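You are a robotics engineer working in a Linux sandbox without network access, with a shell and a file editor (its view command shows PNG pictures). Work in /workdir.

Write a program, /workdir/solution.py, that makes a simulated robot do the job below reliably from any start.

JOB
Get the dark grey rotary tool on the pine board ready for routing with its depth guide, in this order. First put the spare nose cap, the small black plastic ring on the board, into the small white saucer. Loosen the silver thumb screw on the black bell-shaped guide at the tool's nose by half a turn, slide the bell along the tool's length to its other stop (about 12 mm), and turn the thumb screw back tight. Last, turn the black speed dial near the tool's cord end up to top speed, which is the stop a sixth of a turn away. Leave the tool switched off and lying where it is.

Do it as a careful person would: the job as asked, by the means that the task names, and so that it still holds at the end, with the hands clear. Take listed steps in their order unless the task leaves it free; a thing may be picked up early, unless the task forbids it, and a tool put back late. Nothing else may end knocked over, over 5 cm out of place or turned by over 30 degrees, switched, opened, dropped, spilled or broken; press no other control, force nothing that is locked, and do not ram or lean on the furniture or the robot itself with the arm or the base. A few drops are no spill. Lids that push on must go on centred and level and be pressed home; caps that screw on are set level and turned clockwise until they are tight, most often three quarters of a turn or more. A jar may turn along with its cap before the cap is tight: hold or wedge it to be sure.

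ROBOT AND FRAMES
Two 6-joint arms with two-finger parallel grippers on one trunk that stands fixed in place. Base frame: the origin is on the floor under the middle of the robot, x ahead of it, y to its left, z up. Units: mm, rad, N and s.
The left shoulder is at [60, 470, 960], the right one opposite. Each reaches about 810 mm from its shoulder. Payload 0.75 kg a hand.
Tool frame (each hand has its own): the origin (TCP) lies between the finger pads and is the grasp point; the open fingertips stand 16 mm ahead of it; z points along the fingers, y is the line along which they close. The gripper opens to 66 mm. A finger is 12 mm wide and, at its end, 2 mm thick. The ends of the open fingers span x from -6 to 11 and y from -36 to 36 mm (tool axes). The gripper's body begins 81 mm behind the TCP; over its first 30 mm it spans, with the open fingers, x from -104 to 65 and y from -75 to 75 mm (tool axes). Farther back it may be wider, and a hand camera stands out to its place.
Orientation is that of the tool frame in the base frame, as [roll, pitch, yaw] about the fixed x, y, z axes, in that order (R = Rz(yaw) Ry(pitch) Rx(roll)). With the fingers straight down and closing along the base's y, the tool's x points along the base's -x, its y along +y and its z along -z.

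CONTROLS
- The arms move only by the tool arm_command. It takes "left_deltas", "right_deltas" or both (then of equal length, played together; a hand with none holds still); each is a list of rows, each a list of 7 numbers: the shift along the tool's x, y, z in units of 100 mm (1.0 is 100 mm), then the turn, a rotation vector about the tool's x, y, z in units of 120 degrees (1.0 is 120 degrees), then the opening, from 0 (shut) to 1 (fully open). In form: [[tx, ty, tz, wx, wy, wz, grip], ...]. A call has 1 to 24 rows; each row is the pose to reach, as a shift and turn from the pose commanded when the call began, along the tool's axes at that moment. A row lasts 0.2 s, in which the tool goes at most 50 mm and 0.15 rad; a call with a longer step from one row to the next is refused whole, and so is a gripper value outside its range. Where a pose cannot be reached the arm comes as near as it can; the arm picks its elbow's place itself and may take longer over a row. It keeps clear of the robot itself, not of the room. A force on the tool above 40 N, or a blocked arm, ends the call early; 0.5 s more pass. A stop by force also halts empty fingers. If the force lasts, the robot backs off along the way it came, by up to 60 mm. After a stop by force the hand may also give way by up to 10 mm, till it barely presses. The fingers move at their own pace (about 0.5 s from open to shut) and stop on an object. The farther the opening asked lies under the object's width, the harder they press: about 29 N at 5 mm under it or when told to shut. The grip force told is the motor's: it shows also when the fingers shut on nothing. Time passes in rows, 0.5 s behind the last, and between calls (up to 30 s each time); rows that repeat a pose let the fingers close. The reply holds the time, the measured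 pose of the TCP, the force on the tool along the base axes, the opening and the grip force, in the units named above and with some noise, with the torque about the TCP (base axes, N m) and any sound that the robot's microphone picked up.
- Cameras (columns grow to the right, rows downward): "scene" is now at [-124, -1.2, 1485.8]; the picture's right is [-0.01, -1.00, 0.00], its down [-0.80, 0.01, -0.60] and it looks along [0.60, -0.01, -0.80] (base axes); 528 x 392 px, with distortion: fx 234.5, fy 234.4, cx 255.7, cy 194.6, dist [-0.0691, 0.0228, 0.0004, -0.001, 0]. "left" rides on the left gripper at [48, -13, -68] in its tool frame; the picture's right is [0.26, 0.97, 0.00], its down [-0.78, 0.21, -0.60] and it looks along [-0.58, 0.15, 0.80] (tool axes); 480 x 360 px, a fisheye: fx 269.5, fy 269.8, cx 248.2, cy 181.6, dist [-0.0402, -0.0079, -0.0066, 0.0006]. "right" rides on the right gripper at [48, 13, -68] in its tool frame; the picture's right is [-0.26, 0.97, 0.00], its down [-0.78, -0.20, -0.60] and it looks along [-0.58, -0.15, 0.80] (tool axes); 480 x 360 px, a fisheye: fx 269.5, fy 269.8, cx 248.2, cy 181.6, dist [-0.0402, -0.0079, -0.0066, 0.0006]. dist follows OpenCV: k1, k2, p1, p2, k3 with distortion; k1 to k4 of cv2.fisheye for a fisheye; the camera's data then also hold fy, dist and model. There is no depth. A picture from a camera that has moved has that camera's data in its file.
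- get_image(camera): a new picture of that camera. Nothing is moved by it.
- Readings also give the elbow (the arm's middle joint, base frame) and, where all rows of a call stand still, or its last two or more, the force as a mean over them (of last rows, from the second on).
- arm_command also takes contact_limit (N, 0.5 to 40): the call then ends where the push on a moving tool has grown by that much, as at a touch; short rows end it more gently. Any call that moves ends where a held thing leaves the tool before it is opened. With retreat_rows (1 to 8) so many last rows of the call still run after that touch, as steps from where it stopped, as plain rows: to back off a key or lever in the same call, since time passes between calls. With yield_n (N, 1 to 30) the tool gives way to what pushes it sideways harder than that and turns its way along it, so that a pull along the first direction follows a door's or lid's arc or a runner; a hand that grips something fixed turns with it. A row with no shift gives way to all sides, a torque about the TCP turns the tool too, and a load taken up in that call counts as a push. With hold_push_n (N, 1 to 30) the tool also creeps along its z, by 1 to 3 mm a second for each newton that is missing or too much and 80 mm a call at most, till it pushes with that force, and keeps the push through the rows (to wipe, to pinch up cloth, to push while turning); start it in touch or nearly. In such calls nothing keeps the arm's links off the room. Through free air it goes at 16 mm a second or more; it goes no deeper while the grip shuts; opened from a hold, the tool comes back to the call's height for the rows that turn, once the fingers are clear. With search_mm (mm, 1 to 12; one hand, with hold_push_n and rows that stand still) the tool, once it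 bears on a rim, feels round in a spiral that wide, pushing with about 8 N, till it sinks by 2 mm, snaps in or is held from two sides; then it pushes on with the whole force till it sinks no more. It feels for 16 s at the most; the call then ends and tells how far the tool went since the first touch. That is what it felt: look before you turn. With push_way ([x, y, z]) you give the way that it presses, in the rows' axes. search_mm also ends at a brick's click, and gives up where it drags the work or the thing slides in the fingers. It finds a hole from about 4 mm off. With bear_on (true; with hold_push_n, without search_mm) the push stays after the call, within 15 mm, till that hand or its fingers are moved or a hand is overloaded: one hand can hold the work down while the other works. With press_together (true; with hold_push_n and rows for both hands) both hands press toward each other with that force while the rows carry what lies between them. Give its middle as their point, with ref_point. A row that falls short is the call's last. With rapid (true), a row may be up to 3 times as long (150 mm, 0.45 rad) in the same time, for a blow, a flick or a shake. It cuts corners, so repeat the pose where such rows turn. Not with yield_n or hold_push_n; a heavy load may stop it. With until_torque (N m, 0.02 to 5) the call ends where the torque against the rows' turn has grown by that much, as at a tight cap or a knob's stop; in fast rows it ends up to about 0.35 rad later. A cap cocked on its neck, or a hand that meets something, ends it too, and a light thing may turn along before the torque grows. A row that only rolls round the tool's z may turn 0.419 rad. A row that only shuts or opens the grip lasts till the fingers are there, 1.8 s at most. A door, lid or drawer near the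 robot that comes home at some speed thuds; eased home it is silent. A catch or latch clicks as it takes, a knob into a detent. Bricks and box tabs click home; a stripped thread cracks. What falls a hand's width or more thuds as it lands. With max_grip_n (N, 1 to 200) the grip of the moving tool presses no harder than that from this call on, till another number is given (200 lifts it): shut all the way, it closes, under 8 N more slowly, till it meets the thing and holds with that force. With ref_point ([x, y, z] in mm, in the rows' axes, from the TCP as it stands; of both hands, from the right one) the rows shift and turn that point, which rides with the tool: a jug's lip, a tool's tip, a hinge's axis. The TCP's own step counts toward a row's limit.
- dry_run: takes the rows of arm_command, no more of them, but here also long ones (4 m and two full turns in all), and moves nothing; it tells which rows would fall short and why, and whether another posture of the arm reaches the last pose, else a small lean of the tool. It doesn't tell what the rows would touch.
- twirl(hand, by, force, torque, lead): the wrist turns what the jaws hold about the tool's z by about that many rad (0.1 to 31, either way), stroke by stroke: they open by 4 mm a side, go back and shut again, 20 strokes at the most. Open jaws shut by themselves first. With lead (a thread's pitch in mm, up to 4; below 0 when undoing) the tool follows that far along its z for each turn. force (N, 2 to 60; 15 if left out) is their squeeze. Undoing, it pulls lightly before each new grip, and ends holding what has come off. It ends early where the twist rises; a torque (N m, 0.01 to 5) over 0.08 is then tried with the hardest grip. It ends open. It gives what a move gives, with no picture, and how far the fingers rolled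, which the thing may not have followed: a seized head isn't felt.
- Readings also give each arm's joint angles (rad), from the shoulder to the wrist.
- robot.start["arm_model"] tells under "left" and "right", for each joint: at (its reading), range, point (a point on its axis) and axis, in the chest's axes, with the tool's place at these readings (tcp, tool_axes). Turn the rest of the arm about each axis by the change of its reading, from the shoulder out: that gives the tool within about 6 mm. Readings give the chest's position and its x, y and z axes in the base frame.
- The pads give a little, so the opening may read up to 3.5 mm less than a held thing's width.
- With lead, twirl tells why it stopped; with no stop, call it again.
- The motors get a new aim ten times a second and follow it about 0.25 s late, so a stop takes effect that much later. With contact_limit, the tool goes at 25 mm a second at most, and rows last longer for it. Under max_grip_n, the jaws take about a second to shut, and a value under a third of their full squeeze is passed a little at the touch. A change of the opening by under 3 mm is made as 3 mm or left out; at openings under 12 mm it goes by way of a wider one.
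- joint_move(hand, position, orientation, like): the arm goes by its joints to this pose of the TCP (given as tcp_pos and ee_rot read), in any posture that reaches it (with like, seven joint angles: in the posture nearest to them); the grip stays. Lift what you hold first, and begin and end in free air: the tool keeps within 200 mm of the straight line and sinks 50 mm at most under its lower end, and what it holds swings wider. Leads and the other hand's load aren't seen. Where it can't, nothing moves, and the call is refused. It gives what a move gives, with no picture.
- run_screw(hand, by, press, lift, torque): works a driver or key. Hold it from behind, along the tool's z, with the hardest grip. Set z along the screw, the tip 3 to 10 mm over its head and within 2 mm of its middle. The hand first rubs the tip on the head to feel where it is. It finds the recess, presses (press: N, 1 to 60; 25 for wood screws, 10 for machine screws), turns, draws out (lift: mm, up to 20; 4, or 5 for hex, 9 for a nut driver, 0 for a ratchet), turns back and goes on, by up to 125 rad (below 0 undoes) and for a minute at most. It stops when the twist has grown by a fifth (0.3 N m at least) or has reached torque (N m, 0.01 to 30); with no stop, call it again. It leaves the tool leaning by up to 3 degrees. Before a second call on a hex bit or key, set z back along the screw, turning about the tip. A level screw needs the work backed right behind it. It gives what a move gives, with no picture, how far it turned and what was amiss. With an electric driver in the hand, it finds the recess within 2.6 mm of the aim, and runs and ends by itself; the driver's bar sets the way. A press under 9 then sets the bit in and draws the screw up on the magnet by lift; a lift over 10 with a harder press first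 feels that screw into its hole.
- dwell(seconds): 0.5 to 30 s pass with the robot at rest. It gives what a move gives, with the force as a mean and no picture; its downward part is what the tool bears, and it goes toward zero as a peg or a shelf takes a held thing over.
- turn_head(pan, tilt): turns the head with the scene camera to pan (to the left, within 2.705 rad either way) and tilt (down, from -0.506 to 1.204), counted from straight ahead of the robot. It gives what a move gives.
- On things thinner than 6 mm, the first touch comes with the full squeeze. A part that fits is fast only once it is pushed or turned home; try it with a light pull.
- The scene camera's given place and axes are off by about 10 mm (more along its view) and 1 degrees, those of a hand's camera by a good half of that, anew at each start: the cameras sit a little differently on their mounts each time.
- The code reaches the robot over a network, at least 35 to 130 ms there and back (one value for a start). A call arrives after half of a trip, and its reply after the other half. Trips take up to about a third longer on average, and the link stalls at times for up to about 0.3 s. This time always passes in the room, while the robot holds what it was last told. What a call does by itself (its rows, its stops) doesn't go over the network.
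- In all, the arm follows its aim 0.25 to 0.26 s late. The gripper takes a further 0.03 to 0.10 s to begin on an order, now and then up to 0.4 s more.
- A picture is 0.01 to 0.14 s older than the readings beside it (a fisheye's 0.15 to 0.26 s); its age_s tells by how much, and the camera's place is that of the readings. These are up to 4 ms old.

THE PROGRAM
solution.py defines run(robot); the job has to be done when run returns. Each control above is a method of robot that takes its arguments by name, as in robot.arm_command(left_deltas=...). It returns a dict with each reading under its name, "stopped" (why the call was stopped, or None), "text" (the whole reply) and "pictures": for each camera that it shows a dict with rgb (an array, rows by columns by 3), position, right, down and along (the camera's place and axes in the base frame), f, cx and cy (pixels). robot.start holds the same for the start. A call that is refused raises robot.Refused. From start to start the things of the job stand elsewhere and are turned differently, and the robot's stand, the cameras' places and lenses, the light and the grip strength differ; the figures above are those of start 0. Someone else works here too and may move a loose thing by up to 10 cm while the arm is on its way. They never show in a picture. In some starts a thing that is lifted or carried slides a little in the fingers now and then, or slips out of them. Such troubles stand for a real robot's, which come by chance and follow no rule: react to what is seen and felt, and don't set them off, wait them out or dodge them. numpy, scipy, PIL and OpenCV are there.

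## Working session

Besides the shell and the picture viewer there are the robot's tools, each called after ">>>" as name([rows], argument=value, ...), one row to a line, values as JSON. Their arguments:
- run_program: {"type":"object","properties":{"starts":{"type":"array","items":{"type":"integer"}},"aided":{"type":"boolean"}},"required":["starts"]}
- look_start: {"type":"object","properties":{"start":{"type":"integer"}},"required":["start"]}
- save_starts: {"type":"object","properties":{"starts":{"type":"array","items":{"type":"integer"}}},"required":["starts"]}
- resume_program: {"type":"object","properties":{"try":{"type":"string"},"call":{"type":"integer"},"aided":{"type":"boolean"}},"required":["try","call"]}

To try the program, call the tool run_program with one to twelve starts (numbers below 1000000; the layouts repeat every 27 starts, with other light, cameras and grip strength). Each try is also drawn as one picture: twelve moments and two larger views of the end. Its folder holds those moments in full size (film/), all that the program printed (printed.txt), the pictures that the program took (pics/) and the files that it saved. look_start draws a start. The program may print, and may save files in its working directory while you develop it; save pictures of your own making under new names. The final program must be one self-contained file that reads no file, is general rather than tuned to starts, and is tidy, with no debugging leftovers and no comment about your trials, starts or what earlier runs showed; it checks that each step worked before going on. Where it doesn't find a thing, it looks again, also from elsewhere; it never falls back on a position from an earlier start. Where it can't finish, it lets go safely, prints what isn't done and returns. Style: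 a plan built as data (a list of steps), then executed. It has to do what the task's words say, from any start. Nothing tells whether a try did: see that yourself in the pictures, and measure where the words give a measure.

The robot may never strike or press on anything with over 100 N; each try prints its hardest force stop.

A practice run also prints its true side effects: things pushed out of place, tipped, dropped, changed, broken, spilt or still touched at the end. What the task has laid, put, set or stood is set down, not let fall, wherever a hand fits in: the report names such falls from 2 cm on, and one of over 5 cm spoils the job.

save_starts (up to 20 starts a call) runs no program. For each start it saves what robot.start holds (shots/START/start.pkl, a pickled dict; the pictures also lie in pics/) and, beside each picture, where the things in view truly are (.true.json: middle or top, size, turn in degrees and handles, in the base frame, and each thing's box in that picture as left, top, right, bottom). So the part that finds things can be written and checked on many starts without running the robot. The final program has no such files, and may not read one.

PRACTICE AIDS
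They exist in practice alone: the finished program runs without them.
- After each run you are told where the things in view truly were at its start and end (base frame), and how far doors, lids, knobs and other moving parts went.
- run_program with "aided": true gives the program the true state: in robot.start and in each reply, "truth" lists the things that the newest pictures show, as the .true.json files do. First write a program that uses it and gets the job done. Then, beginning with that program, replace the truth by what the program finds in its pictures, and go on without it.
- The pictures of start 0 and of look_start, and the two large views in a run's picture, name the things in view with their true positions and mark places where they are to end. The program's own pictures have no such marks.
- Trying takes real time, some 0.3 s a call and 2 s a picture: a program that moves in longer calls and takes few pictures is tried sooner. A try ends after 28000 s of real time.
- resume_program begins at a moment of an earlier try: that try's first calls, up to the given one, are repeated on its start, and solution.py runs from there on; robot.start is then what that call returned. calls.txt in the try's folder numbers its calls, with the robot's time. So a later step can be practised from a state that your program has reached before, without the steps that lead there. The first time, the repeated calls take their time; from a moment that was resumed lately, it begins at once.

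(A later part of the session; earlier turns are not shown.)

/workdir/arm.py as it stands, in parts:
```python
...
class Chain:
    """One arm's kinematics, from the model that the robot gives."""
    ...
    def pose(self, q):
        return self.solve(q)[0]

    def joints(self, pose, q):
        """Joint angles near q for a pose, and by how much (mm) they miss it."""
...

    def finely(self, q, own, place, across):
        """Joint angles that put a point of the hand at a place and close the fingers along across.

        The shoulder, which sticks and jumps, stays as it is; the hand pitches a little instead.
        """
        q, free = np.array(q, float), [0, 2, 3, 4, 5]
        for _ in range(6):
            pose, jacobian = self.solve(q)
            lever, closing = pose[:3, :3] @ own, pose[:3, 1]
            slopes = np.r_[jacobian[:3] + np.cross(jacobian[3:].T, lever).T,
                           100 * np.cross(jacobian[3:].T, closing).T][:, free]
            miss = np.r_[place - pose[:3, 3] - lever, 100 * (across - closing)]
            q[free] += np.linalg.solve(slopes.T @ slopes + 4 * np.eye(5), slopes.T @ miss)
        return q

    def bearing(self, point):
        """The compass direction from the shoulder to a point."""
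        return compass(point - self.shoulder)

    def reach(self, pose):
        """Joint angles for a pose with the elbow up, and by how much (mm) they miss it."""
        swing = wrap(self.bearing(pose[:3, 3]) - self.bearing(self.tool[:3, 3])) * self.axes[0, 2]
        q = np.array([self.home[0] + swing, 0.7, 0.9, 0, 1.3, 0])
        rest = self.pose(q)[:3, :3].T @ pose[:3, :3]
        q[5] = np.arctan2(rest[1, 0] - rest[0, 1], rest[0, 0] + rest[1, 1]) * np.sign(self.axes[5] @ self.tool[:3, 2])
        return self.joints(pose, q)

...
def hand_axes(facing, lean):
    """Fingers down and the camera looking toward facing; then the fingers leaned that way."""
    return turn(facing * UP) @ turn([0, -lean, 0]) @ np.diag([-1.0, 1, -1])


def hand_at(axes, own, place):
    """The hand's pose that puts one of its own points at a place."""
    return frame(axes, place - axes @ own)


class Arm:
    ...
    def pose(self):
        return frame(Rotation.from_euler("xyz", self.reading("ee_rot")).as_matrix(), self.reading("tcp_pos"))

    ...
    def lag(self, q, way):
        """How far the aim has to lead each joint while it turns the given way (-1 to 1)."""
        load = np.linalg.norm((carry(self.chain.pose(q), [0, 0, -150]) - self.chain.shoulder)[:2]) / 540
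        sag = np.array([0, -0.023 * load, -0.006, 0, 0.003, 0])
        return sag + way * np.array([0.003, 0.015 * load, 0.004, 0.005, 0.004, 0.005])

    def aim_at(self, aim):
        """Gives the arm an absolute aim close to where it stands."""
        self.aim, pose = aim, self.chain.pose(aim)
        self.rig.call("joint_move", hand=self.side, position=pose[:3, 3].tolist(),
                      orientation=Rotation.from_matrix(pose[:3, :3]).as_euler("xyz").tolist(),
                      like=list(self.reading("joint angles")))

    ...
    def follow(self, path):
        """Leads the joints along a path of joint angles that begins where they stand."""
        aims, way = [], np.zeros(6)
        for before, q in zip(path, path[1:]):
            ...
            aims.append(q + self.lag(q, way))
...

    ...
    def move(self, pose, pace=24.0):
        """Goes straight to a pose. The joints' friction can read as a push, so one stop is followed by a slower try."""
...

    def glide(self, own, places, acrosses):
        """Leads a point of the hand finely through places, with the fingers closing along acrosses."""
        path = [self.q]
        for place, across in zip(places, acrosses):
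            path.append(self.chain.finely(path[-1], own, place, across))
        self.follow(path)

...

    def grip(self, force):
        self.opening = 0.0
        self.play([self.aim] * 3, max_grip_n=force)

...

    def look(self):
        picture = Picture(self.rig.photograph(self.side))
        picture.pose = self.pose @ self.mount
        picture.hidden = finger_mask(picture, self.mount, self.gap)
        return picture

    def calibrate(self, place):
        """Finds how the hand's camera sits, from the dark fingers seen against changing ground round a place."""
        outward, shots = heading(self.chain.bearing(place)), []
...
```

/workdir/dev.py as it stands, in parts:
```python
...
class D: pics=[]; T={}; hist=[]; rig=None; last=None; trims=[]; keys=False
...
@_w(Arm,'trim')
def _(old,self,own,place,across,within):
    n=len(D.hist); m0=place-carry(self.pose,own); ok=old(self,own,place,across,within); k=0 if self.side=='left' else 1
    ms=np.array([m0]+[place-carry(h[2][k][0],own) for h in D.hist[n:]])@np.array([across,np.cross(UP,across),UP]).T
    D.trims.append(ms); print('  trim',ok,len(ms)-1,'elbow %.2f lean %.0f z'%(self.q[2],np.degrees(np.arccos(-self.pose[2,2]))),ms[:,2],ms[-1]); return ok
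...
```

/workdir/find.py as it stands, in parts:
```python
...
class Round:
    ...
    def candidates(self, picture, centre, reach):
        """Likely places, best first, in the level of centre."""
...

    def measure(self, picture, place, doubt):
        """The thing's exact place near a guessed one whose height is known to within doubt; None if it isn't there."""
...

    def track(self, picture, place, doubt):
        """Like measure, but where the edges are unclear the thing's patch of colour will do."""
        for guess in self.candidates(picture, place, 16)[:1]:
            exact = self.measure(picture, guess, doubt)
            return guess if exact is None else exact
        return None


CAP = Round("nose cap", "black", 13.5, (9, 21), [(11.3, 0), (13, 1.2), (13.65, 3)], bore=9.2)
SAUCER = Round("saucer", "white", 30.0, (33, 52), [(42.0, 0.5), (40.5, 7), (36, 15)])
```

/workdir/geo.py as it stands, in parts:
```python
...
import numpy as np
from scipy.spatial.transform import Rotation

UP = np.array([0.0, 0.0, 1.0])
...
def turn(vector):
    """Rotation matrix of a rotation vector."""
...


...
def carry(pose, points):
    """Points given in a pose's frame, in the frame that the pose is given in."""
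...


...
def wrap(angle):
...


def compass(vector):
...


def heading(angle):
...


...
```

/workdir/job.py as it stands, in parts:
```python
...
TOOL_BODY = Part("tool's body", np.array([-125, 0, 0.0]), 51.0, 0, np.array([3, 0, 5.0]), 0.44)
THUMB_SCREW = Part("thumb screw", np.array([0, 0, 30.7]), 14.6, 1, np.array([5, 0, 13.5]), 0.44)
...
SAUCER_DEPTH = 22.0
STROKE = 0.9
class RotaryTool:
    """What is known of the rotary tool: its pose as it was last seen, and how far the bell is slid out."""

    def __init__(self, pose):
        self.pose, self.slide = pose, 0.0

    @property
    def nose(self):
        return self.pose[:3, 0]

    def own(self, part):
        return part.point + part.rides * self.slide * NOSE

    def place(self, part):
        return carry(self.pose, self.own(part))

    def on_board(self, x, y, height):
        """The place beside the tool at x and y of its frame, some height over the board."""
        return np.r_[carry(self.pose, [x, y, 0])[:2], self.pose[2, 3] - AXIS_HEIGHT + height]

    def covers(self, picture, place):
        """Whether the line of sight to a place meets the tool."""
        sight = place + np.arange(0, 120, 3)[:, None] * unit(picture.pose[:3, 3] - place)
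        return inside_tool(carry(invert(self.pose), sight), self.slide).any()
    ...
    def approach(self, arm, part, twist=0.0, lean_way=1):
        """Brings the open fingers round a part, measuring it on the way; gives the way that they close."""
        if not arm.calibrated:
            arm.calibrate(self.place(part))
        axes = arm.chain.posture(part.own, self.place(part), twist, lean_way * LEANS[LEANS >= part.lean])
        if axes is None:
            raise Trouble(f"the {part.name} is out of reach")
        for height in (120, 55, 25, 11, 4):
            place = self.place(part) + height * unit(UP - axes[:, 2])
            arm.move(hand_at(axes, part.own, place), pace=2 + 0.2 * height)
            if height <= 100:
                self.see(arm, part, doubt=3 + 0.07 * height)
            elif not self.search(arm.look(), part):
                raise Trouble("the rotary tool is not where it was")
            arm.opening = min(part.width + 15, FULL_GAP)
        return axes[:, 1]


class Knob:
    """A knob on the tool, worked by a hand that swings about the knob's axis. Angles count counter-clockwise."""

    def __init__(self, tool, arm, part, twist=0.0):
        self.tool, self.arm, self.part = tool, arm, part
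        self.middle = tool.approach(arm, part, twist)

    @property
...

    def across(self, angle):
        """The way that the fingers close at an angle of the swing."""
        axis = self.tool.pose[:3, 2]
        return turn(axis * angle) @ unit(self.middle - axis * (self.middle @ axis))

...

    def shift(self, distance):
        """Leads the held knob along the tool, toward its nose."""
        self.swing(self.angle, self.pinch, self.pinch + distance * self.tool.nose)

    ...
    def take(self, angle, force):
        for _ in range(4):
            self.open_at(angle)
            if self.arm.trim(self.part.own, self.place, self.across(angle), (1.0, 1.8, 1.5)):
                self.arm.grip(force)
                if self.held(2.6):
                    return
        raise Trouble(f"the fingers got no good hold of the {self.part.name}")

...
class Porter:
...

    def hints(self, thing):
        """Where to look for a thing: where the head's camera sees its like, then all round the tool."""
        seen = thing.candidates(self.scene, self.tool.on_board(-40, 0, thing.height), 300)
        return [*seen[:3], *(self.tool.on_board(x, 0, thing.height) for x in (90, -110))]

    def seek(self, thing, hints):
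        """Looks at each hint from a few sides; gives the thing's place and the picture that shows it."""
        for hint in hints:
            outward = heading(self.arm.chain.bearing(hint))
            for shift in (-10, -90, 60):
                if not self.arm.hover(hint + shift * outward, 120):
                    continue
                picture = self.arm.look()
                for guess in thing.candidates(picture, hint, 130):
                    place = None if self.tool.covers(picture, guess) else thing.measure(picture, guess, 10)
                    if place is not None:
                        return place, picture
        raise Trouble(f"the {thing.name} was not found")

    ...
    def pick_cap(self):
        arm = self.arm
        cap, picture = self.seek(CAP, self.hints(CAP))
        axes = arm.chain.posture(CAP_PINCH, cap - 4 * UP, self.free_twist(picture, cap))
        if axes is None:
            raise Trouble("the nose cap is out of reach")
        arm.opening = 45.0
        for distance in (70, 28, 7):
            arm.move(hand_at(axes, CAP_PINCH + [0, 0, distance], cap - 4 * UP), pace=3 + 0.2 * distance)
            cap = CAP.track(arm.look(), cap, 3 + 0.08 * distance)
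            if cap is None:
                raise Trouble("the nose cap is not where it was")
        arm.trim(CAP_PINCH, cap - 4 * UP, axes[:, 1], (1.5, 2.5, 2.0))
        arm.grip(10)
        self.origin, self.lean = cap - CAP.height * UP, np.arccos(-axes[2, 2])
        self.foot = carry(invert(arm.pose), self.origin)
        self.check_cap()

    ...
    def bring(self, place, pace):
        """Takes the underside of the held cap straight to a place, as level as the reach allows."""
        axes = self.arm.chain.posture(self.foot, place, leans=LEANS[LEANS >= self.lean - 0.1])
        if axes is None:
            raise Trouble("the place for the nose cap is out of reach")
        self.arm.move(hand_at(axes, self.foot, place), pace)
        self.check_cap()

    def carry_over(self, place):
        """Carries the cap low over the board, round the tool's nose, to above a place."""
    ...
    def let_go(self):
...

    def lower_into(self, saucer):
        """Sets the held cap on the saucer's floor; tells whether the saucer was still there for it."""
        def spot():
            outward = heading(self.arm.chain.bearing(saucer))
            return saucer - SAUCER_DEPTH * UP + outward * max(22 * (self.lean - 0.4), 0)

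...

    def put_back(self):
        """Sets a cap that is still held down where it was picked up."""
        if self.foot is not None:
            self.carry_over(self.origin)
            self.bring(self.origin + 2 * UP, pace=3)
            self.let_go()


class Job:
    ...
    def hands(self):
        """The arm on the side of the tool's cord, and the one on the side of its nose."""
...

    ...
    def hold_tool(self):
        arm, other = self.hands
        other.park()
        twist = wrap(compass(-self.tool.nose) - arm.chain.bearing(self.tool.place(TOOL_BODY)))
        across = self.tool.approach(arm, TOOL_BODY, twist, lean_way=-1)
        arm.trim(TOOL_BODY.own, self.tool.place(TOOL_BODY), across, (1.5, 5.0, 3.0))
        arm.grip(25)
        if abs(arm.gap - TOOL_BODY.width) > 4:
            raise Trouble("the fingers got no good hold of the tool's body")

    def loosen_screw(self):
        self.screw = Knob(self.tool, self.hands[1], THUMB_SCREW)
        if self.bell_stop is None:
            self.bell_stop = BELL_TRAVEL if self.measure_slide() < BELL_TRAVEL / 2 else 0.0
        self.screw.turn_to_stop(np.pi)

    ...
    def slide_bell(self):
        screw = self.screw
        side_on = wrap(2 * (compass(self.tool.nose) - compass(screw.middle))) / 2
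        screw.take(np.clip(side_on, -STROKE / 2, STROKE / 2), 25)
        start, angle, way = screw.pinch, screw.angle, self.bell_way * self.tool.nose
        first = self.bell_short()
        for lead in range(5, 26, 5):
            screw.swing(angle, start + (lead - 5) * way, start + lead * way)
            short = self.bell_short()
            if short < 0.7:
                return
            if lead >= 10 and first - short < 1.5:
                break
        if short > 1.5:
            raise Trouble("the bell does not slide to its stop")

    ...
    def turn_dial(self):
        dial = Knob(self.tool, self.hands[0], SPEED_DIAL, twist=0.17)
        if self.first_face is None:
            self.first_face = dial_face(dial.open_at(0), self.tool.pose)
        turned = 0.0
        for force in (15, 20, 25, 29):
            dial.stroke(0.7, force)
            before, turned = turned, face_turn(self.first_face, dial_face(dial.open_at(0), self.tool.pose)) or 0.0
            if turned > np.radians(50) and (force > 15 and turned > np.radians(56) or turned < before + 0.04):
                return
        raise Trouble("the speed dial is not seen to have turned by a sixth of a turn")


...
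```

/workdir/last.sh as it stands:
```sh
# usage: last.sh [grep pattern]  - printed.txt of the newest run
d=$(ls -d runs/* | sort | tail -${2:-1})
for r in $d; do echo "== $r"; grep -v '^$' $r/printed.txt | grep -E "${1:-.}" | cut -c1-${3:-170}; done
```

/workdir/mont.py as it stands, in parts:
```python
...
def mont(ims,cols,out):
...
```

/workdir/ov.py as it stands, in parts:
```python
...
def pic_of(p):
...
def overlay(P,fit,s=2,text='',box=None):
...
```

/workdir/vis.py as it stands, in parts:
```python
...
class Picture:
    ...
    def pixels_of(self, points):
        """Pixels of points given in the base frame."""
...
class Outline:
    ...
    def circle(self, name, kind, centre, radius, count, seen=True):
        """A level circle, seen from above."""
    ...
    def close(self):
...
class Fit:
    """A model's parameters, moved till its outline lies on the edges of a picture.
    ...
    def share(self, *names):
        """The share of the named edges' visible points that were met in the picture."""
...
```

```bash
cd /workdir; sh last.sh 'Could|STOP|SOUND|LOST|False|real|done|meas|cap gap|twist|mount|face|/0.*/0.*/' 4 150
```

```text
== runs/021_start1
  mount right [ 0.5  2.8 -1.6] 0.98
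  see 4r sh 0.80/0.81/0.32/0.28 sl 0.6 d 5.9 3.7 
  meas saucer 5 [347.6 211.3 810.6] -> [347.3 204.9 817.1] 0.77
  meas nose cap 6 [513.6 -20.7 794.1] -> [518.  -20.3 799.5] 0.93
  twist -0.36
  meas nose cap 7 [505.  -19.3 799.5] -> [511.7 -15.9 801.5] 0.83
  meas nose cap 8 [508.7 -16.9 801.5] -> [509.3 -16.  800.3] 0.82
  meas nose cap 9 [506.3 -15.  800.3] -> [507.8 -16.1 799.1] 0.85
  cap gap 27.5 foot [507.8 -16.1 785.6] true [515.0, -27.0, 786.0]
  cap gap 27.5 foot [391.7 -10.3 827.5] true [397.0, -17.0, 829.0]
  cap gap 27.5 foot [345.2 204.2 829.7] true [354.0, 195.0, 830.0]
  meas saucer 10 [337.3 192.9 817.1] -> None 0.44
  cap gap 27.5 foot [336.9 191.6 804.7] true [346.0, 183.0, 805.0]
  meas saucer 11 [327.3 186.9 817.1] -> None 0.42
  cap gap 27.5 foot [328.4 187.3 796.3] true [337.0, 178.0, 797.0]
  meas saucer 12 [335.3 194.9 817.1] -> [339.5 192.6 817.4] 0.77
  mount left [ 1.2 -1.   5.7] 1.00
  see 16l sh 0.83/0.36/0.85/0.32 sl 0.0 d 20.0 7.2 
  see 21r sh 0.77/0.39/0.37/0.45 sl 1.0 d 14.5 6.4 
> held False gap 13.6 miss [0.1 1.9 3.4] ang 26 t 265.9 | screw 78.1 456 64 838 bell 12.0 dial 120.0 yaw 179.0
  see 76l sh 0.83/0.83/0.37/0.40 sl 12.0 d 19.2 5.5 
> face 38.0 t 355.2 | screw -0.0 456 66 838 bell 12.0 dial 159.3 yaw 179.0
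> face 60.0 t 373.5 | screw -0.0 457 66 838 bell 12.0 dial 180.0 yaw 180.0
All steps are done.
real 1226 s 
== runs/021_start17
  mount right [ 1.3  6.7 -5.4] 1.00
  see 4r sh 0.85/0.86/0.42/0.30 sl 0.3 d 21.2 4.0 
  meas saucer 5 [458.8 114.3 801.5] -> [460.2 107.5 804.4] 0.96
  meas nose cap 6 [616.8 -77.7 785. ] -> [615.4 -79.1 790.2] 0.82
  twist -0.18
  meas nose cap 7 [616.4 -72.1 790.2] -> [611.5 -73.7 794.2] 0.84
  meas nose cap 8 [610.5 -72.7 794.2] -> [609.5 -72.6 794. ] 0.80
  meas nose cap 9 [608.5 -71.6 794. ] -> [609.2 -71.3 793. ] 0.78
  cap gap 27.6 foot [609.2 -71.3 779.5] true [615.0, -77.0, 786.0]
  cap gap 27.6 foot [491.2 -76.1 819.6] true [498.0, -78.0, 827.0]
  cap gap 27.6 foot [459.5 108.5 823.8] true [466.0, 106.0, 834.0]
  meas saucer 10 [454.2 103.5 804.4] -> [453.7 112.1 804.3] 0.76
  cap gap 27.6 foot [455.5 115.8 803.4] true [463.0, 113.0, 813.0]
  meas saucer 12 [452.2  97.5 804.4] -> [459.  105.  805.7] 0.68
  cap gap 27.6 foot [460.5 105.9 822.8] true [467.0, 104.0, 833.0]
  meas saucer 13 [453.  103.  805.7] -> [453.9 112.1 803.9] 0.88
  cap gap 27.6 foot [454.7 114.5 800.7] true [462.0, 112.0, 811.0]
Could not put the nose cap into the saucer: the saucer is not where it was.
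  cap gap 27.6 foot [490.6 -77.4 819.6] true [497.0, -80.0, 827.0]
  cap gap 27.6 foot [606.2 -73.6 823.9] true [612.0, -77.0, 832.0]
  cap gap 27.6 foot [607.2 -72.7 778.4] true [614.0, -76.0, 786.0]
  see 16r sh 0.86/0.85/0.38/0.45 sl 0.7 d 21.3 4.1 
  meas saucer 17 [458.3 112.4 801.3] -> [460.4 105.9 804.3] 0.98
  meas nose cap 18 [612.3 -77.6 784.8] -> [615.1 -78.5 790.5] 0.76
  twist -0.18
  meas nose cap 19 [614.1 -71.5 790.5] -> [610.1 -72.6 794.2] 0.82
  meas nose cap 20 [609.1 -71.6 794.2] -> [608.8 -71.1 794.4] 0.81
  meas nose cap 21 [605.8 -70.1 794.4] -> [607.6 -70.5 793.6] 0.77
  cap gap 27.6 foot [607.6 -70.5 780.1] true [615.0, -77.0, 786.0]
  cap gap 27.6 foot [492.  -75.5 820.7] true [499.0, -78.0, 828.0]
  cap gap 27.6 foot [460.7 108.  825.4] true [468.0, 106.0, 835.0]
  meas saucer 22 [454.4 101.9 804.3] -> [454.4 110.6 803.9] 0.83
  cap gap 27.6 foot [456.2 113.7 799.1] true [464.0, 112.0, 809.0]
  meas saucer 24 [452.4  95.9 804.3] -> [459.7 102.8 805.8] 0.73
  cap gap 27.6 foot [462.1 103.7 823.7] true [469.0, 102.0, 833.0]
  meas saucer 25 [447.7 100.8 805.8] -> [454.1 110.8 803.6] 0.86
  cap gap 27.6 foot [455.2 113.  800.8] true [463.0, 111.0, 810.0]
Could not put the nose cap into the saucer: the saucer is not where it was.
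  cap gap 27.6 foot [492.5 -76.4 820.9] true [499.0, -79.0, 828.0]
  cap gap 27.6 foot [604.9 -72.4 825.2] true [612.0, -75.0, 832.0]
  cap gap 27.6 foot [607.  -70.7 782.9] true [614.0, -74.0, 790.0]
  see 28r sh 0.84/0.84/0.44/0.27 sl 0.6 d 21.0 3.8 
  meas saucer 29 [457.9 112.4 801.7] -> [460.6 105.3 804.3] 0.92
  meas nose cap 30 [617.9 -79.6 785.2] -> [615.2 -76.4 791.1] 0.84
  twist -0.09
  meas nose cap 31 [614.2 -71.4 791.1] -> [609.9 -72.  794.3] 0.75
  meas nose cap 32 [608.9 -71.  794.3] -> [609.3 -70.  793.1] 0.81
  meas nose cap 33 [608.3 -69.  793.1] -> [608.8 -69.2 792.5] 0.75
  cap gap 26.4 foot [608.8 -69.2 779. ] true [616.0, -74.0, 786.0]
  cap gap 26.4 foot [491.8 -75.8 819.2] true [498.0, -78.0, 826.0]
  cap gap 26.4 foot [459.2 107.7 823.9] true [466.0, 106.0, 833.0]
  meas saucer 34 [456.6 103.3 804.3] -> [454.3 110.7 804.4] 0.79
  cap gap 26.4 foot [455.3 113.2 803.3] true [462.0, 111.0, 813.0]
  meas saucer 36 [452.6  95.3 804.3] -> [459.7 102.9 805.3] 0.68
  cap gap 26.4 foot [460.6 104.1 824.2] true [467.0, 103.0, 834.0]
  meas saucer 37 [457.7 102.9 805.3] -> [454.8 110.9 803.8] 0.79
  cap gap 26.4 foot [455.2 113.4 798.9] true [462.0, 112.0, 809.0]
  meas saucer 38 [452.8 102.9 803.8] -> [452.2 110.7 804.3] 0.70
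  cap gap 26.4 foot [454.3 113.7 785.6] true [462.0, 112.0, 796.0]
  meas saucer 39 [461.7  92.9 805.3] -> [459.6  98.9 806.6] 0.82
  mount left [ 3.7 -0.1  3.2] 1.00
  see 43l sh 0.83/0.84/0.40/0.32 sl 0.0 d 9.0 5.8 
  see 48r sh 0.82/0.82/0.42/0.48 sl 0.5 d 7.3 5.3 
  see 100l sh 0.79/0.48/0.43/0.49 sl 11.8 d 16.1 3.2 
> held False gap 24.0 miss [-1.  -1.1  0.7] ang -21 t 482.3 | screw 0.4 560 16 838 bell 12.0 dial 120.1 yaw 180.0
> face 40.0 t 496.2 | screw 0.7 560 16 838 bell 12.0 dial 161.5 yaw 179.0
> face 60.0 t 514.2 | screw 0.4 562 14 838 bell 12.0 dial 180.0 yaw 180.0
All steps are done.
real 1412 s 
== runs/021_start3
  mount right [-6.5  0.6  8.6] 0.97
  see 4r sh 0.83/0.83/0.39/0.40 sl 0.6 d 30.2 1.2 
  meas saucer 5 [439.6 -70.1 800.7] -> [439.8 -66.6 806.6] 1.00
  meas nose cap 6 [565.6 -86.1 784.2] -> [562.8 -83.8 792.9] 0.93
  twist -0.27
  meas nose cap 7 [563.8 -80.8 792.9] -> [562.4 -82.2 794. ] 0.91
  meas nose cap 8 [561.4 -79.2 794. ] -> [562.6 -80.9 793.8] 0.88
  meas nose cap 9 [561.6 -79.9 793.8] -> [562.9 -79.9 792.8] 0.78
  cap gap 27.5 foot [562.9 -79.9 779.3] true [565.0, -77.0, 786.0]
  cap gap 27.5 foot [438.9 -66.4 820.8] true [442.0, -61.0, 827.0]
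  meas saucer 11 [435.8 -76.6 806.6] -> [440.1 -68.6 809.8] 0.80
  cap gap 27.5 foot [440.2 -68.4 827.1] true [443.0, -63.0, 833.0]
  meas saucer 12 [430.1 -72.6 809.8] -> [438.8 -64.3 809. ] 0.77
  cap gap 27.5 foot [438.8 -63.7 808.8] true [442.0, -58.0, 815.0]
  meas saucer 13 [442.8 -72.3 809. ] -> [438.6 -63.8 809.1] 0.94
  cap gap 27.5 foot [439.7 -62.6 791.7] true [443.0, -57.0, 798.0]
  meas saucer 14 [444.1 -76.6 809.8] -> [440.  -68.5 810.2] 1.00
  mount left [ 1.1  2.2 -7.3] 1.00
  see 18l sh 0.89/0.89/0.33/0.40 sl 0.0 d 7.0 5.0 
  trim False 14 elbow 1.47 lean 38 z [-4.6 -2.6 -2.7 -2.7 -2.4 -0.7 -0.8 -1.2 -1.9 -2.2 -2.1 -1.8 -1.  -2.8 -2.6] [ 4.1  1.9 -2.6]
  see 23r sh 0.83/0.41/0.41/0.83 sl 0.8 d 12.0 5.8 
  see 76l sh 0.81/0.81/0.41/0.50 sl 12.0 d 5.8 4.1 
> face 36.0 t 338.2 | screw -0.0 505 15 838 bell 12.0 dial 158.1 yaw 178.0
> face 58.0 t 356.1 | screw -0.0 505 15 838 bell 12.0 dial 180.0 yaw 179.0
All steps are done.
real 1078 s 
== runs/021_start7
  mount right [-0.3 -1.2  1.4] 0.97
  see 4r sh 0.81/0.81/0.31/0.24 sl 0.5 d 14.0 7.2 
  meas saucer 5 [443.4  22.9 806. ] -> [444.8  17.2 810.2] 1.00
  meas nose cap 6 [567.4 -29.1 789.5] -> [564.6 -26.4 794.1] 0.86
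  twist -0.18
  meas nose cap 7 [563.6 -23.4 794.1] -> [562.5 -23.8 794.2] 0.73
  meas nose cap 8 [561.5 -22.8 794.2] -> [559.7 -23.7 795.2] 0.72
  meas nose cap 9 [560.7 -24.7 795.2] -> [560.  -23.2 794.8] 0.72
  cap gap 27.5 foot [560.  -23.2 781.3] true [564.0, -25.0, 786.0]
  cap gap 27.5 foot [452.8 -25.8 823. ] true [456.0, -26.0, 828.0]
  cap gap 27.5 foot [446.1  17.6 826.6] true [450.0, 18.0, 832.0]
  meas saucer 10 [450.8  11.2 810.2] -> None 0.51
  cap gap 27.5 foot [452.5  13.1 807.1] true [456.0, 13.0, 812.0]
  meas saucer 11 [450.8  11.2 810.2] -> [442.3  16.8 808.5] 0.78
  cap gap 27.5 foot [443.7  19.5 789.9] true [448.0, 20.0, 795.0]
  meas saucer 12 [438.8  21.2 810.2] -> [444.5  16.8 810.9] 1.00
  mount left [-2.8 -2.5 18.7] 1.00
  see 16l sh 0.86/0.36/0.87/0.41 sl 0.0 d 14.7 4.1 
  see 21r sh 0.72/0.41/0.44/0.43 sl 0.5 d 15.3 3.1 
Could not loosen the thumb screw: arm_command was refused: row 17 steps farther than a row can; nothing moved.
  see 29r sh 0.80/0.80/0.38/0.20 sl 0.3 d 14.4 7.0 
  see 30l sh 0.89/0.34/0.89/0.40 sl 0.0 d 14.0 4.0 
  see 35r sh 0.72/0.41/0.43/0.49 sl 0.5 d 15.7 3.4 
  trim False 14 elbow 1.04 lean 61 z [-1.4 -0.1 -0.6 -2.  -1.9 -0.8 -0.8  0.  -2.1 -3.   0.7 -2.4 -3.1  0.2 -2. ] [-11.6  -4.1  -2. ]
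  trim False 14 elbow 0.82 lean 48 z [ -0.8  13.3 -28.  -31.5 -31.8 -32.  -17.7  18.3 -18.2  16.2 -12.6  23.2  -5.7   2.3 -27.9] [-63.8 -23.6 -27.9]
Could not loosen the thumb screw: arm_command was refused: row 1 steps farther than a row can; nothing moved.
  see 44r sh 0.82/0.82/0.37/0.42 sl 0.3 d 19.0 7.6 
  see 45l sh 0.89/0.88/0.35/0.29 sl 0.0 d 13.5 4.1 
  see 50r sh 0.75/0.46/0.43/0.76 sl 0.4 d 13.6 3.0 
Could not loosen the thumb screw: arm_command was refused: row 17 steps farther than a row can; nothing moved.
  see 57r sh 0.81/0.81/0.37/0.21 sl 0.5 d 16.2 7.8 
  see 58l sh 0.85/0.36/0.85/0.37 sl 0.0 d 14.7 4.6 
  see 63r sh 0.75/0.40/0.52/0.39 sl 0.5 d 13.7 3.4 
Could not loosen the thumb screw: arm_command was refused: row 16 steps farther than a row can; nothing moved.
Not done: loosen the thumb screw; slide the bell to its other stop; tighten the thumb screw; steady the tool by its thumb screw; turn the speed dial u
real 933 s 
```

```bash
cd /workdir && grep -A14 -m2 '== loosen' runs/021_start7/printed.txt | cut -c1-130 | head -32; for s in 1 3 17; do echo $s; grep trim runs/021_start$s/printed.txt | awk '{printf "%s/%s/%s ",$3,$5,$7}'; echo; done
cat > k2.py <<'E'
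from job import *
import pickle
np.set_printoptions(precision=2,suppress=True,linewidth=200)
st=pickle.load(open('shots/0/start.pkl','rb')); c=Chain(st,'right'); own=THUMB_SCREW.own
for xy in [(510,-23),(510,27),(460,77),(560,27),(510,77)]:
    p=np.array([*xy,839.]); b=c.bearing(p)
    for lean in (0.45,0.55,0.65,0.75):
        o=[]
        for tw in (0,0.35,0.45):
            q,m=c.reach(hand_at(hand_axes(b+tw,lean),own,p))
            if m>0.5: o.append('   -   '); continue
            ac=c.pose(q)[:3,1]; q2=c.finely(q,own,p+1*heading(b),ac)
            L=lambda q:np.degrees(np.arccos(-c.pose(q)[2,2]))
            o.append('sh %.3f el %.2f wr %.2f dl %.2f'%(q[1],q[2],q[4],L(q2)-L(q)))
        print(xy,'%.0f'%np.degrees(lean),' | '.join(o))
E
python3 k2.py
```

```text
== loosen the thumb screw
  peaks 21 ['0.85', '0.81', '0.57', '0.52'] max 0.85
  see 21r sh 0.72/0.41/0.44/0.43 sl 0.5 d 15.3 3.1 
  see 22r sh 0.75 sl 0.4 d 6.3 0.3 
  see 23r sh 0.78 sl 0.0 d 3.0 0.2 
  see 24r sh 0.72 sl 0.2 d 0.5 0.3 
  see 25r sh 0.72 sl 0.0 d 0.9 0.4 
  see 26r sh 0.74 sl 0.7 d 0.7 0.2 
> slide 0.7 t 122.7 | screw 0.0 510 77 838 bell 0.0 dial 120.0 yaw 180.0
  see 27r sh 0.70 sl 0.3 d 2.5 1.1 
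Could not loosen the thumb screw: arm_command was refused: row 17 steps farther than a row can; nothing moved.
== take the hands clear
> end t 148.9 | screw 0.0 510 76 838 bell 0.0 dial 120.0 yaw 180.0
== find the rotary tool
  peaks 28 ['0.96', '0.46'] max 0.96
--
== loosen the thumb screw
  peaks 35 ['0.86', '0.81', '0.63', '0.51'] max 0.86
  see 35r sh 0.72/0.41/0.43/0.49 sl 0.5 d 15.7 3.4 
  see 36r sh 0.74 sl 0.3 d 6.3 1.1 
  see 37r sh 0.78 sl 0.0 d 3.3 0.6 
  see 38r sh 0.74 sl 0.1 d 1.1 0.2 
  see 39r sh 0.72 sl 0.0 d 0.6 0.3 
  see 40r sh 0.70 sl 0.0 d 2.8 1.1 
  see 41r sh 0.53/0.55 sl 0.0 d 8.2 1.2 
  trim False 14 elbow 1.04 lean 61 z [-1.4 -0.1 -0.6 -2.  -1.9 -0.8 -0.8  0.  -2.1 -3.   0.7 -2.4 -3.1  0.2 -2. ] [-11.6  -4.1  -2
  see 42r sh 0.70 sl 0.0 d 5.5 2.0 
  trim False 14 elbow 0.82 lean 48 z [ -0.8  13.3 -28.  -31.5 -31.8 -32.  -17.7  18.3 -18.2  16.2 -12.6  23.2  -5.7   2.3 -27.9] [
Could not loosen the thumb screw: arm_command was refused: row 1 steps farther than a row can; nothing moved.
== take the hands clear
> end t 274.1 | screw 0.2 513 80 838 bell 0.0 dial 120.0 yaw -179.0
1
1/1.06/28 10/1.69/21 2/0.96/45 3/0.94/44 3/0.92/42 4/0.92/42 4/0.92/43 2/0.92/43 1/0.87/32 1/0.89/32 1/0.91/33 3/0.91/33 1/0.94/33 2/0.96/35 1/1.81/19 2/1.81/19 
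3
2/1.06/27 14/1.47/38 1/1.09/46 4/1.10/46 1/1.11/46 3/1.12/47 3/1.14/48 3/1.15/48 2/1.06/37 2/1.05/36 1/1.05/36 1/1.05/35 1/1.05/35 1/1.45/18 2/1.45/18 
17
2/0.95/35 2/0.97/36 2/0.94/34 1/1.09/27 1/0.83/52 1/0.84/51 2/0.83/51 3/0.83/51 1/0.84/50 4/0.83/51 2/0.76/38 3/0.78/38 2/0.79/38 2/0.79/37 3/0.81/39 1/1.14/15 3/1.14/15 2/1.15/16 
(510, -23) 26 sh 0.817 el 1.05 wr 0.82 dl 0.34 | sh 0.843 el 1.00 wr 0.89 dl 0.37 | sh 0.861 el 0.97 wr 0.93 dl 0.40
(510, -23) 32 sh 0.758 el 1.20 wr 0.63 dl 0.41 | sh 0.786 el 1.15 wr 0.72 dl 0.45 | sh 0.805 el 1.11 wr 0.78 dl 0.48
(510, -23) 37 sh 0.715 el 1.33 wr 0.45 dl 0.53 | sh 0.746 el 1.27 wr 0.58 dl 0.59 | sh 0.766 el 1.23 wr 0.65 dl 0.64
(510, -23) 43 sh 0.687 el 1.43 wr 0.27 dl 0.81 | sh 0.720 el 1.37 wr 0.46 dl 0.94 | sh 0.741 el 1.33 wr 0.55 dl 1.04
(510, 27) 26 sh 1.001 el 0.70 wr 0.99 dl 0.31 | sh 1.046 el 0.61 wr 1.07 dl 0.34 | sh 1.080 el 0.54 wr 1.13 dl 0.35
(510, 27) 32 sh 0.905 el 0.92 wr 0.77 dl 0.37 | sh 0.944 el 0.84 wr 0.86 dl 0.40 | sh 0.971 el 0.79 wr 0.92 dl 0.41
(510, 27) 37 sh 0.844 el 1.08 wr 0.57 dl 0.46 | sh 0.882 el 1.00 wr 0.69 dl 0.50 | sh 0.908 el 0.95 wr 0.76 dl 0.52
(510, 27) 43 sh 0.802 el 1.21 wr 0.38 dl 0.63 | sh 0.841 el 1.13 wr 0.55 dl 0.69 | sh 0.868 el 1.08 wr 0.64 dl 0.74
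(460, 77) 26 sh 1.054 el 0.59 wr 1.04 dl 0.31 | sh 1.115 el 0.47 wr 1.14 dl 0.32 |    -   
(460, 77) 32 sh 0.942 el 0.85 wr 0.80 dl 0.36 | sh 0.985 el 0.76 wr 0.90 dl 0.38 | sh 1.015 el 0.70 wr 0.96 dl 0.40
(460, 77) 37 sh 0.873 el 1.02 wr 0.60 dl 0.44 | sh 0.914 el 0.94 wr 0.72 dl 0.48 | sh 0.942 el 0.89 wr 0.79 dl 0.50
(460, 77) 43 sh 0.828 el 1.16 wr 0.41 dl 0.60 | sh 0.869 el 1.08 wr 0.57 dl 0.66 | sh 0.897 el 1.02 wr 0.66 dl 0.70
(560, 27) 26    -    |    -    |    -   
(560, 27) 32 sh 1.145 el 0.45 wr 1.00 dl 0.32 |    -    |    -   
(560, 27) 37 sh 1.008 el 0.76 wr 0.73 dl 0.39 | sh 1.070 el 0.64 wr 0.86 dl 0.41 | sh 1.119 el 0.54 wr 0.95 dl 0.42
(560, 27) 43 sh 0.939 el 0.94 wr 0.51 dl 0.51 | sh 0.992 el 0.84 wr 0.67 dl 0.54 | sh 1.030 el 0.76 wr 0.76 dl 0.55
(510, 77) 26    -    |    -    |    -   
(510, 77) 32    -    |    -    |    -   
(510, 77) 37 sh 1.029 el 0.72 wr 0.75 dl 0.38 | sh 1.097 el 0.58 wr 0.88 dl 0.40 | sh 1.156 el 0.46 wr 0.98 dl 0.40
(510, 77) 43 sh 0.955 el 0.91 wr 0.53 dl 0.50 | sh 1.010 el 0.80 wr 0.69 dl 0.52 | sh 1.050 el 0.72 wr 0.78 dl 0.54
```

```bash
cd /workdir && python3 - <<'E'
s=open('geo.py').read()
s=s.replace("from scipy.spatial","from scipy.optimize import brentq\nfrom scipy.spatial"); open('geo.py','w').write(s)

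s=open('arm.py').read()
a=s.index("    def finely("); b=s.index("    def bearing(")
s=s[:a]+'''    def finely(self, q, own, place, axes, give):
        """Joint angles near q that put a point of the hand at a place.

        The shoulder sticks and jumps, so it stays as it is while leaning the hand, by give at most, will do instead.
        """
        def leaned(angle):
            return self.joints(hand_at(axes @ turn([0, -angle, 0]), own, place), q)[0]

        def shoulder_turn(angle):
            return leaned(angle)[1] - q[1]

        ends = (-give, 0.6 * give)
        if shoulder_turn(ends[0]) * shoulder_turn(ends[1]) < 0:
            return leaned(brentq(shoulder_turn, *ends, xtol=1e-4))
        return leaned(min(ends, key=lambda angle: abs(shoulder_turn(angle))))

'''+s[b:]
a=s.index("    def glide("); b=s.index("    def grip(")
s=s[:a]+'''    def glide(self, own, places, orientations, give):
        """Leads a point of the hand finely through places."""
        path = [self.q]
        for place, axes in zip(places, orientations):
            path.append(self.chain.finely(path[-1], own, place, axes, give))
        self.follow(path)

    def trim(self, own, place, axes, give, within):
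        """Corrects the hand in small steps till a point of it is at a place; tells whether it is.

        within gives the miss allowed along the fingers' way of closing, across it and in height.
        """
        closing = axes[:, 1]
        ways = np.array([closing, np.cross(UP, closing), UP])
        before, step, urge = np.zeros(3), np.zeros(6), np.zeros(6)
        for _ in range(14):
            q, miss = self.q, place - carry(self.pose, own)
            at_ease = abs(self.aim - q - self.lag(q, 0))[1] < 0.007 and closing @ self.pose[:3, 1] > 0.9995
            if at_ease and (abs(ways @ miss) < within).all():
                return True
            if np.linalg.norm(miss) > 25:
                break
            urge = urge + 0.5 * step if np.linalg.norm(miss - before) < 0.6 else np.zeros(6)
            step, before = self.chain.finely(q, own, carry(self.chain.pose(q), own) + miss, axes, give) - q, miss
            self.aim_at(q + step + urge + self.lag(q, np.clip(step / 0.003, -1, 1)))
        return False

'''+s[b:]
open('arm.py','w').write(s)

s=open('find.py').read()
a=s.index("    def track("); b=s.index("CAP = Round")
s=s[:a]+'''    def track(self, picture, place, doubt):
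        """The thing's place near a known one, or that one where its colour shows but no clear edge; else None."""
        patches = self.candidates(picture, place, 25)[:1]
        for guess in (place, *patches):
            exact = self.measure(picture, guess, doubt)
            if exact is not None:
                return exact
        return place if patches else None


'''+s[b:]
open('find.py','w').write(s)

s=open('job.py').read()
s=s.replace("gives the way that they close.","gives the hand's axes.").replace("        return axes[:, 1]\n","        return axes\n")
s=s.replace('''    def __init__(self, tool, arm, part, twist=0.0):
        self.tool, self.arm, self.part = tool, arm, part
        self.middle = tool.approach(arm, part, twist)
''','''    GIVE = 0.3

    def __init__(self, tool, arm, part, middle, first):
        """Comes to the knob at the angle first of a swing whose middle has the given twist."""
        self.tool, self.arm, self.part = tool, arm, part
        self.middle = turn(-first * UP) @ tool.approach(arm, part, middle + first)
''')
a=s.index("    def across(self"); b=s.index("    def shift(")
s=s[:a]+'''    def axes(self, angle):
        """The hand's axes at an angle of the swing, with the fingers closing square to the knob's axis."""
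        axis = self.tool.pose[:3, 2]
        return turn(axis * angle) @ turn(np.cross(UP, axis)) @ self.middle

    @property
    def angle(self):
        closing = self.arm.pose[:3, 1]
        return np.arctan2(closing @ self.axes(np.pi / 2)[:, 1], closing @ self.axes(0)[:, 1])

    def swing(self, angle, first, last):
        """Swings the hand to an angle while the pinch goes from one place to another."""
        count = int(max(abs(angle - self.angle) / 0.06, np.linalg.norm(last - first))) + 3
        orientations = [self.axes(between) for between in np.linspace(self.angle, angle, count)[1:]]
        self.arm.glide(self.part.own, np.linspace(first, last, count)[1:], orientations, self.GIVE)

'''+s[b:]
s=s.replace("self.place, self.across(angle), (1.0, 1.8, 1.5))","self.place, self.axes(angle), self.GIVE, (1.0, 1.8, 1.5))")
s=s.replace("cap - 4 * UP, axes[:, 1], (1.5, 2.5, 2.0))","cap - 4 * UP, axes, 0.15, (1.5, 2.5, 2.0))")
s=s.replace("across = self.tool.approach(arm, TOOL_BODY","axes = self.tool.approach(arm, TOOL_BODY").replace("across, (1.5, 5.0, 3.0))","axes, 0.0, (2.0, 6.0, 3.5))")
s=s.replace("self.screw = Knob(self.tool, self.hands[1], THUMB_SCREW)\n        if self.bell","self.reach_screw()\n        if self.bell")
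s=s.replace("            self.screw = Knob(self.tool, self.hands[1], THUMB_SCREW)\n            self.screw.take(-STROKE / 2, 25)","            self.reach_screw()\n            self.screw.take(self.side_on, 25)")
s=s.replace('''    def loosen_screw(self):''','''    @property
    def side_on(self):
        """The end of the swing round the thumb screw from which the camera sees the bell's side best."""
        bearing = self.hands[1].chain.bearing(self.tool.place(THUMB_SCREW))
        return np.sign(np.cross(self.tool.nose, heading(bearing))[2]) * -STROKE / 2

    def reach_screw(self):
        self.screw = Knob(self.tool, self.hands[1], THUMB_SCREW, 0.0, self.side_on)

    def loosen_screw(self):''')
s=s.replace('''        side_on = wrap(2 * (compass(self.tool.nose) - compass(screw.middle))) / 2
        screw.take(np.clip(side_on, -STROKE / 2, STROKE / 2), 25)
''','''        screw.take(self.side_on, 25)
''')
s=s.replace("SPEED_DIAL, twist=0.17)","SPEED_DIAL, 0.17, 0.0)")
# porter
s=s.replace('''    def hints(self, thing):''','''    def look(self):
        picture = self.arm.look()
        if self.foot is not None:
            middle = picture.pixels_of(carry(self.arm.pose, self.foot) + CAP.height / 2 * UP)
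            cv2.circle(picture.hidden, np.int32(middle).tolist(), 50, 1, -1)
        return picture

    def hints(self, thing):''')
s=s.replace("                picture = self.arm.look()\n                for guess","                picture = self.look()\n                for guess")
a=s.index("        def spot():"); b=s.index("    def put_back")
s=s[:a]+'''        floor = heading(self.arm.chain.bearing(saucer)) * max(22 * (self.lean - 0.4), 0) - SAUCER_DEPTH * UP
        self.carry_over(saucer + floor)
        saucer = SAUCER.track(self.look(), saucer, 6)
        if saucer is not None:
            self.bring(saucer + floor + (SAUCER_DEPTH + 5) * UP, pace=3)
            self.bring(saucer + floor + 2 * UP, pace=3)
            self.let_go()
        return saucer is not None

'''+s[b:]
s=s.replace('''        self.arm.move(hand_at(axes, self.foot, place), pace)
''','''        self.arm.move(hand_at(axes, self.foot, place), pace)
''')
open('job.py','w').write(s)
s=open('dev.py').read()
s=s.replace("def _(old,self,own,place,across,within):\n    n=len(D.hist); m0=place-carry(self.pose,own); ok=old(self,own,place,across,within)","def _(old,self,own,place,axes,give,within):\n    across=axes[:,1]; n=len(D.hist); m0=place-carry(self.pose,own); ok=old(self,own,place,axes,give,within)")
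open('dev.py','w').write(s)
E
cat > tc2.py <<'E'
from ov import *
from job import *
F=[]
old=Fit.refine
def ref(self,*a): F.append(self); return old(self,*a)
Fit.refine=ref
ims=[]
for run,i,pl in [('021_start1',10,[347.3,204.9,817.1]),('021_start3',10,[439.8,-66.6,806.6]),('021_start3',12,[440.1,-68.6,809.8]),('021_start7',10,[444.8,17.2,810.2]),('021_start17',10,[460.2,107.5,804.4]),('021_start17',13,[459,105,805.7]),('020_start0',12,[406.2,80.3,818.1]),('021_start1',12,[347.3,204.9,817.1]),('021_start17',39,[459,105,805.7])]:
    pics,_,_=pickle.load(open(f'runs/{run}/log.pkl','rb')); P=pic_of(pics[i])
    if pics[i][4]<29: cv2.circle(P.hidden,np.int32(P.pixels_of(carry(pics[i][2],[4,0,13]))).tolist(),50,1,-1)
    r=SAUCER.track(P,np.array(pl),6); print(run,i,r,F[-1].share(),SAUCER.candidates(P,np.array(pl),25)); ims.append(overlay(P,F[-1],1.1,run))
mont(ims,3,'v/a.png')
E
python3 tc2.py
```

```text
021_start1 10 [347.3 204.9 817.1] 0.4838709677419355 [array([336.3, 193.9, 817.1])]
021_start3 10 [439.1 -64.  809. ] 1.0 [array([442.8, -71.6, 806.6])]
021_start3 12 [439.5 -64.3 808.5] 0.9166666666666666 [array([443.1, -71.6, 809.8])]
021_start7 10 [444.6  17.4 808.1] 0.5862068965517241 [array([451.8,  12.2, 810.2])]
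021_start17 10 [455.1 113.4 803.6] 0.7857142857142857 [array([455.2, 104.5, 804.4])]
021_start17 13 [454.4 112.7 803.7] 0.8888888888888888 [array([450. , 102. , 805.7])]
020_start0 12 [407.1  75.8 814.3] 1.0 [array([407.2,  67.3, 818.1])]
021_start1 12 [339.7 192.9 817.1] 0.8125 [array([336.3, 195.9, 817.1])]
021_start17 39 [460.   99.8 805.5] 0.8863636363636364 [array([460. ,  92. , 805.7])]
```

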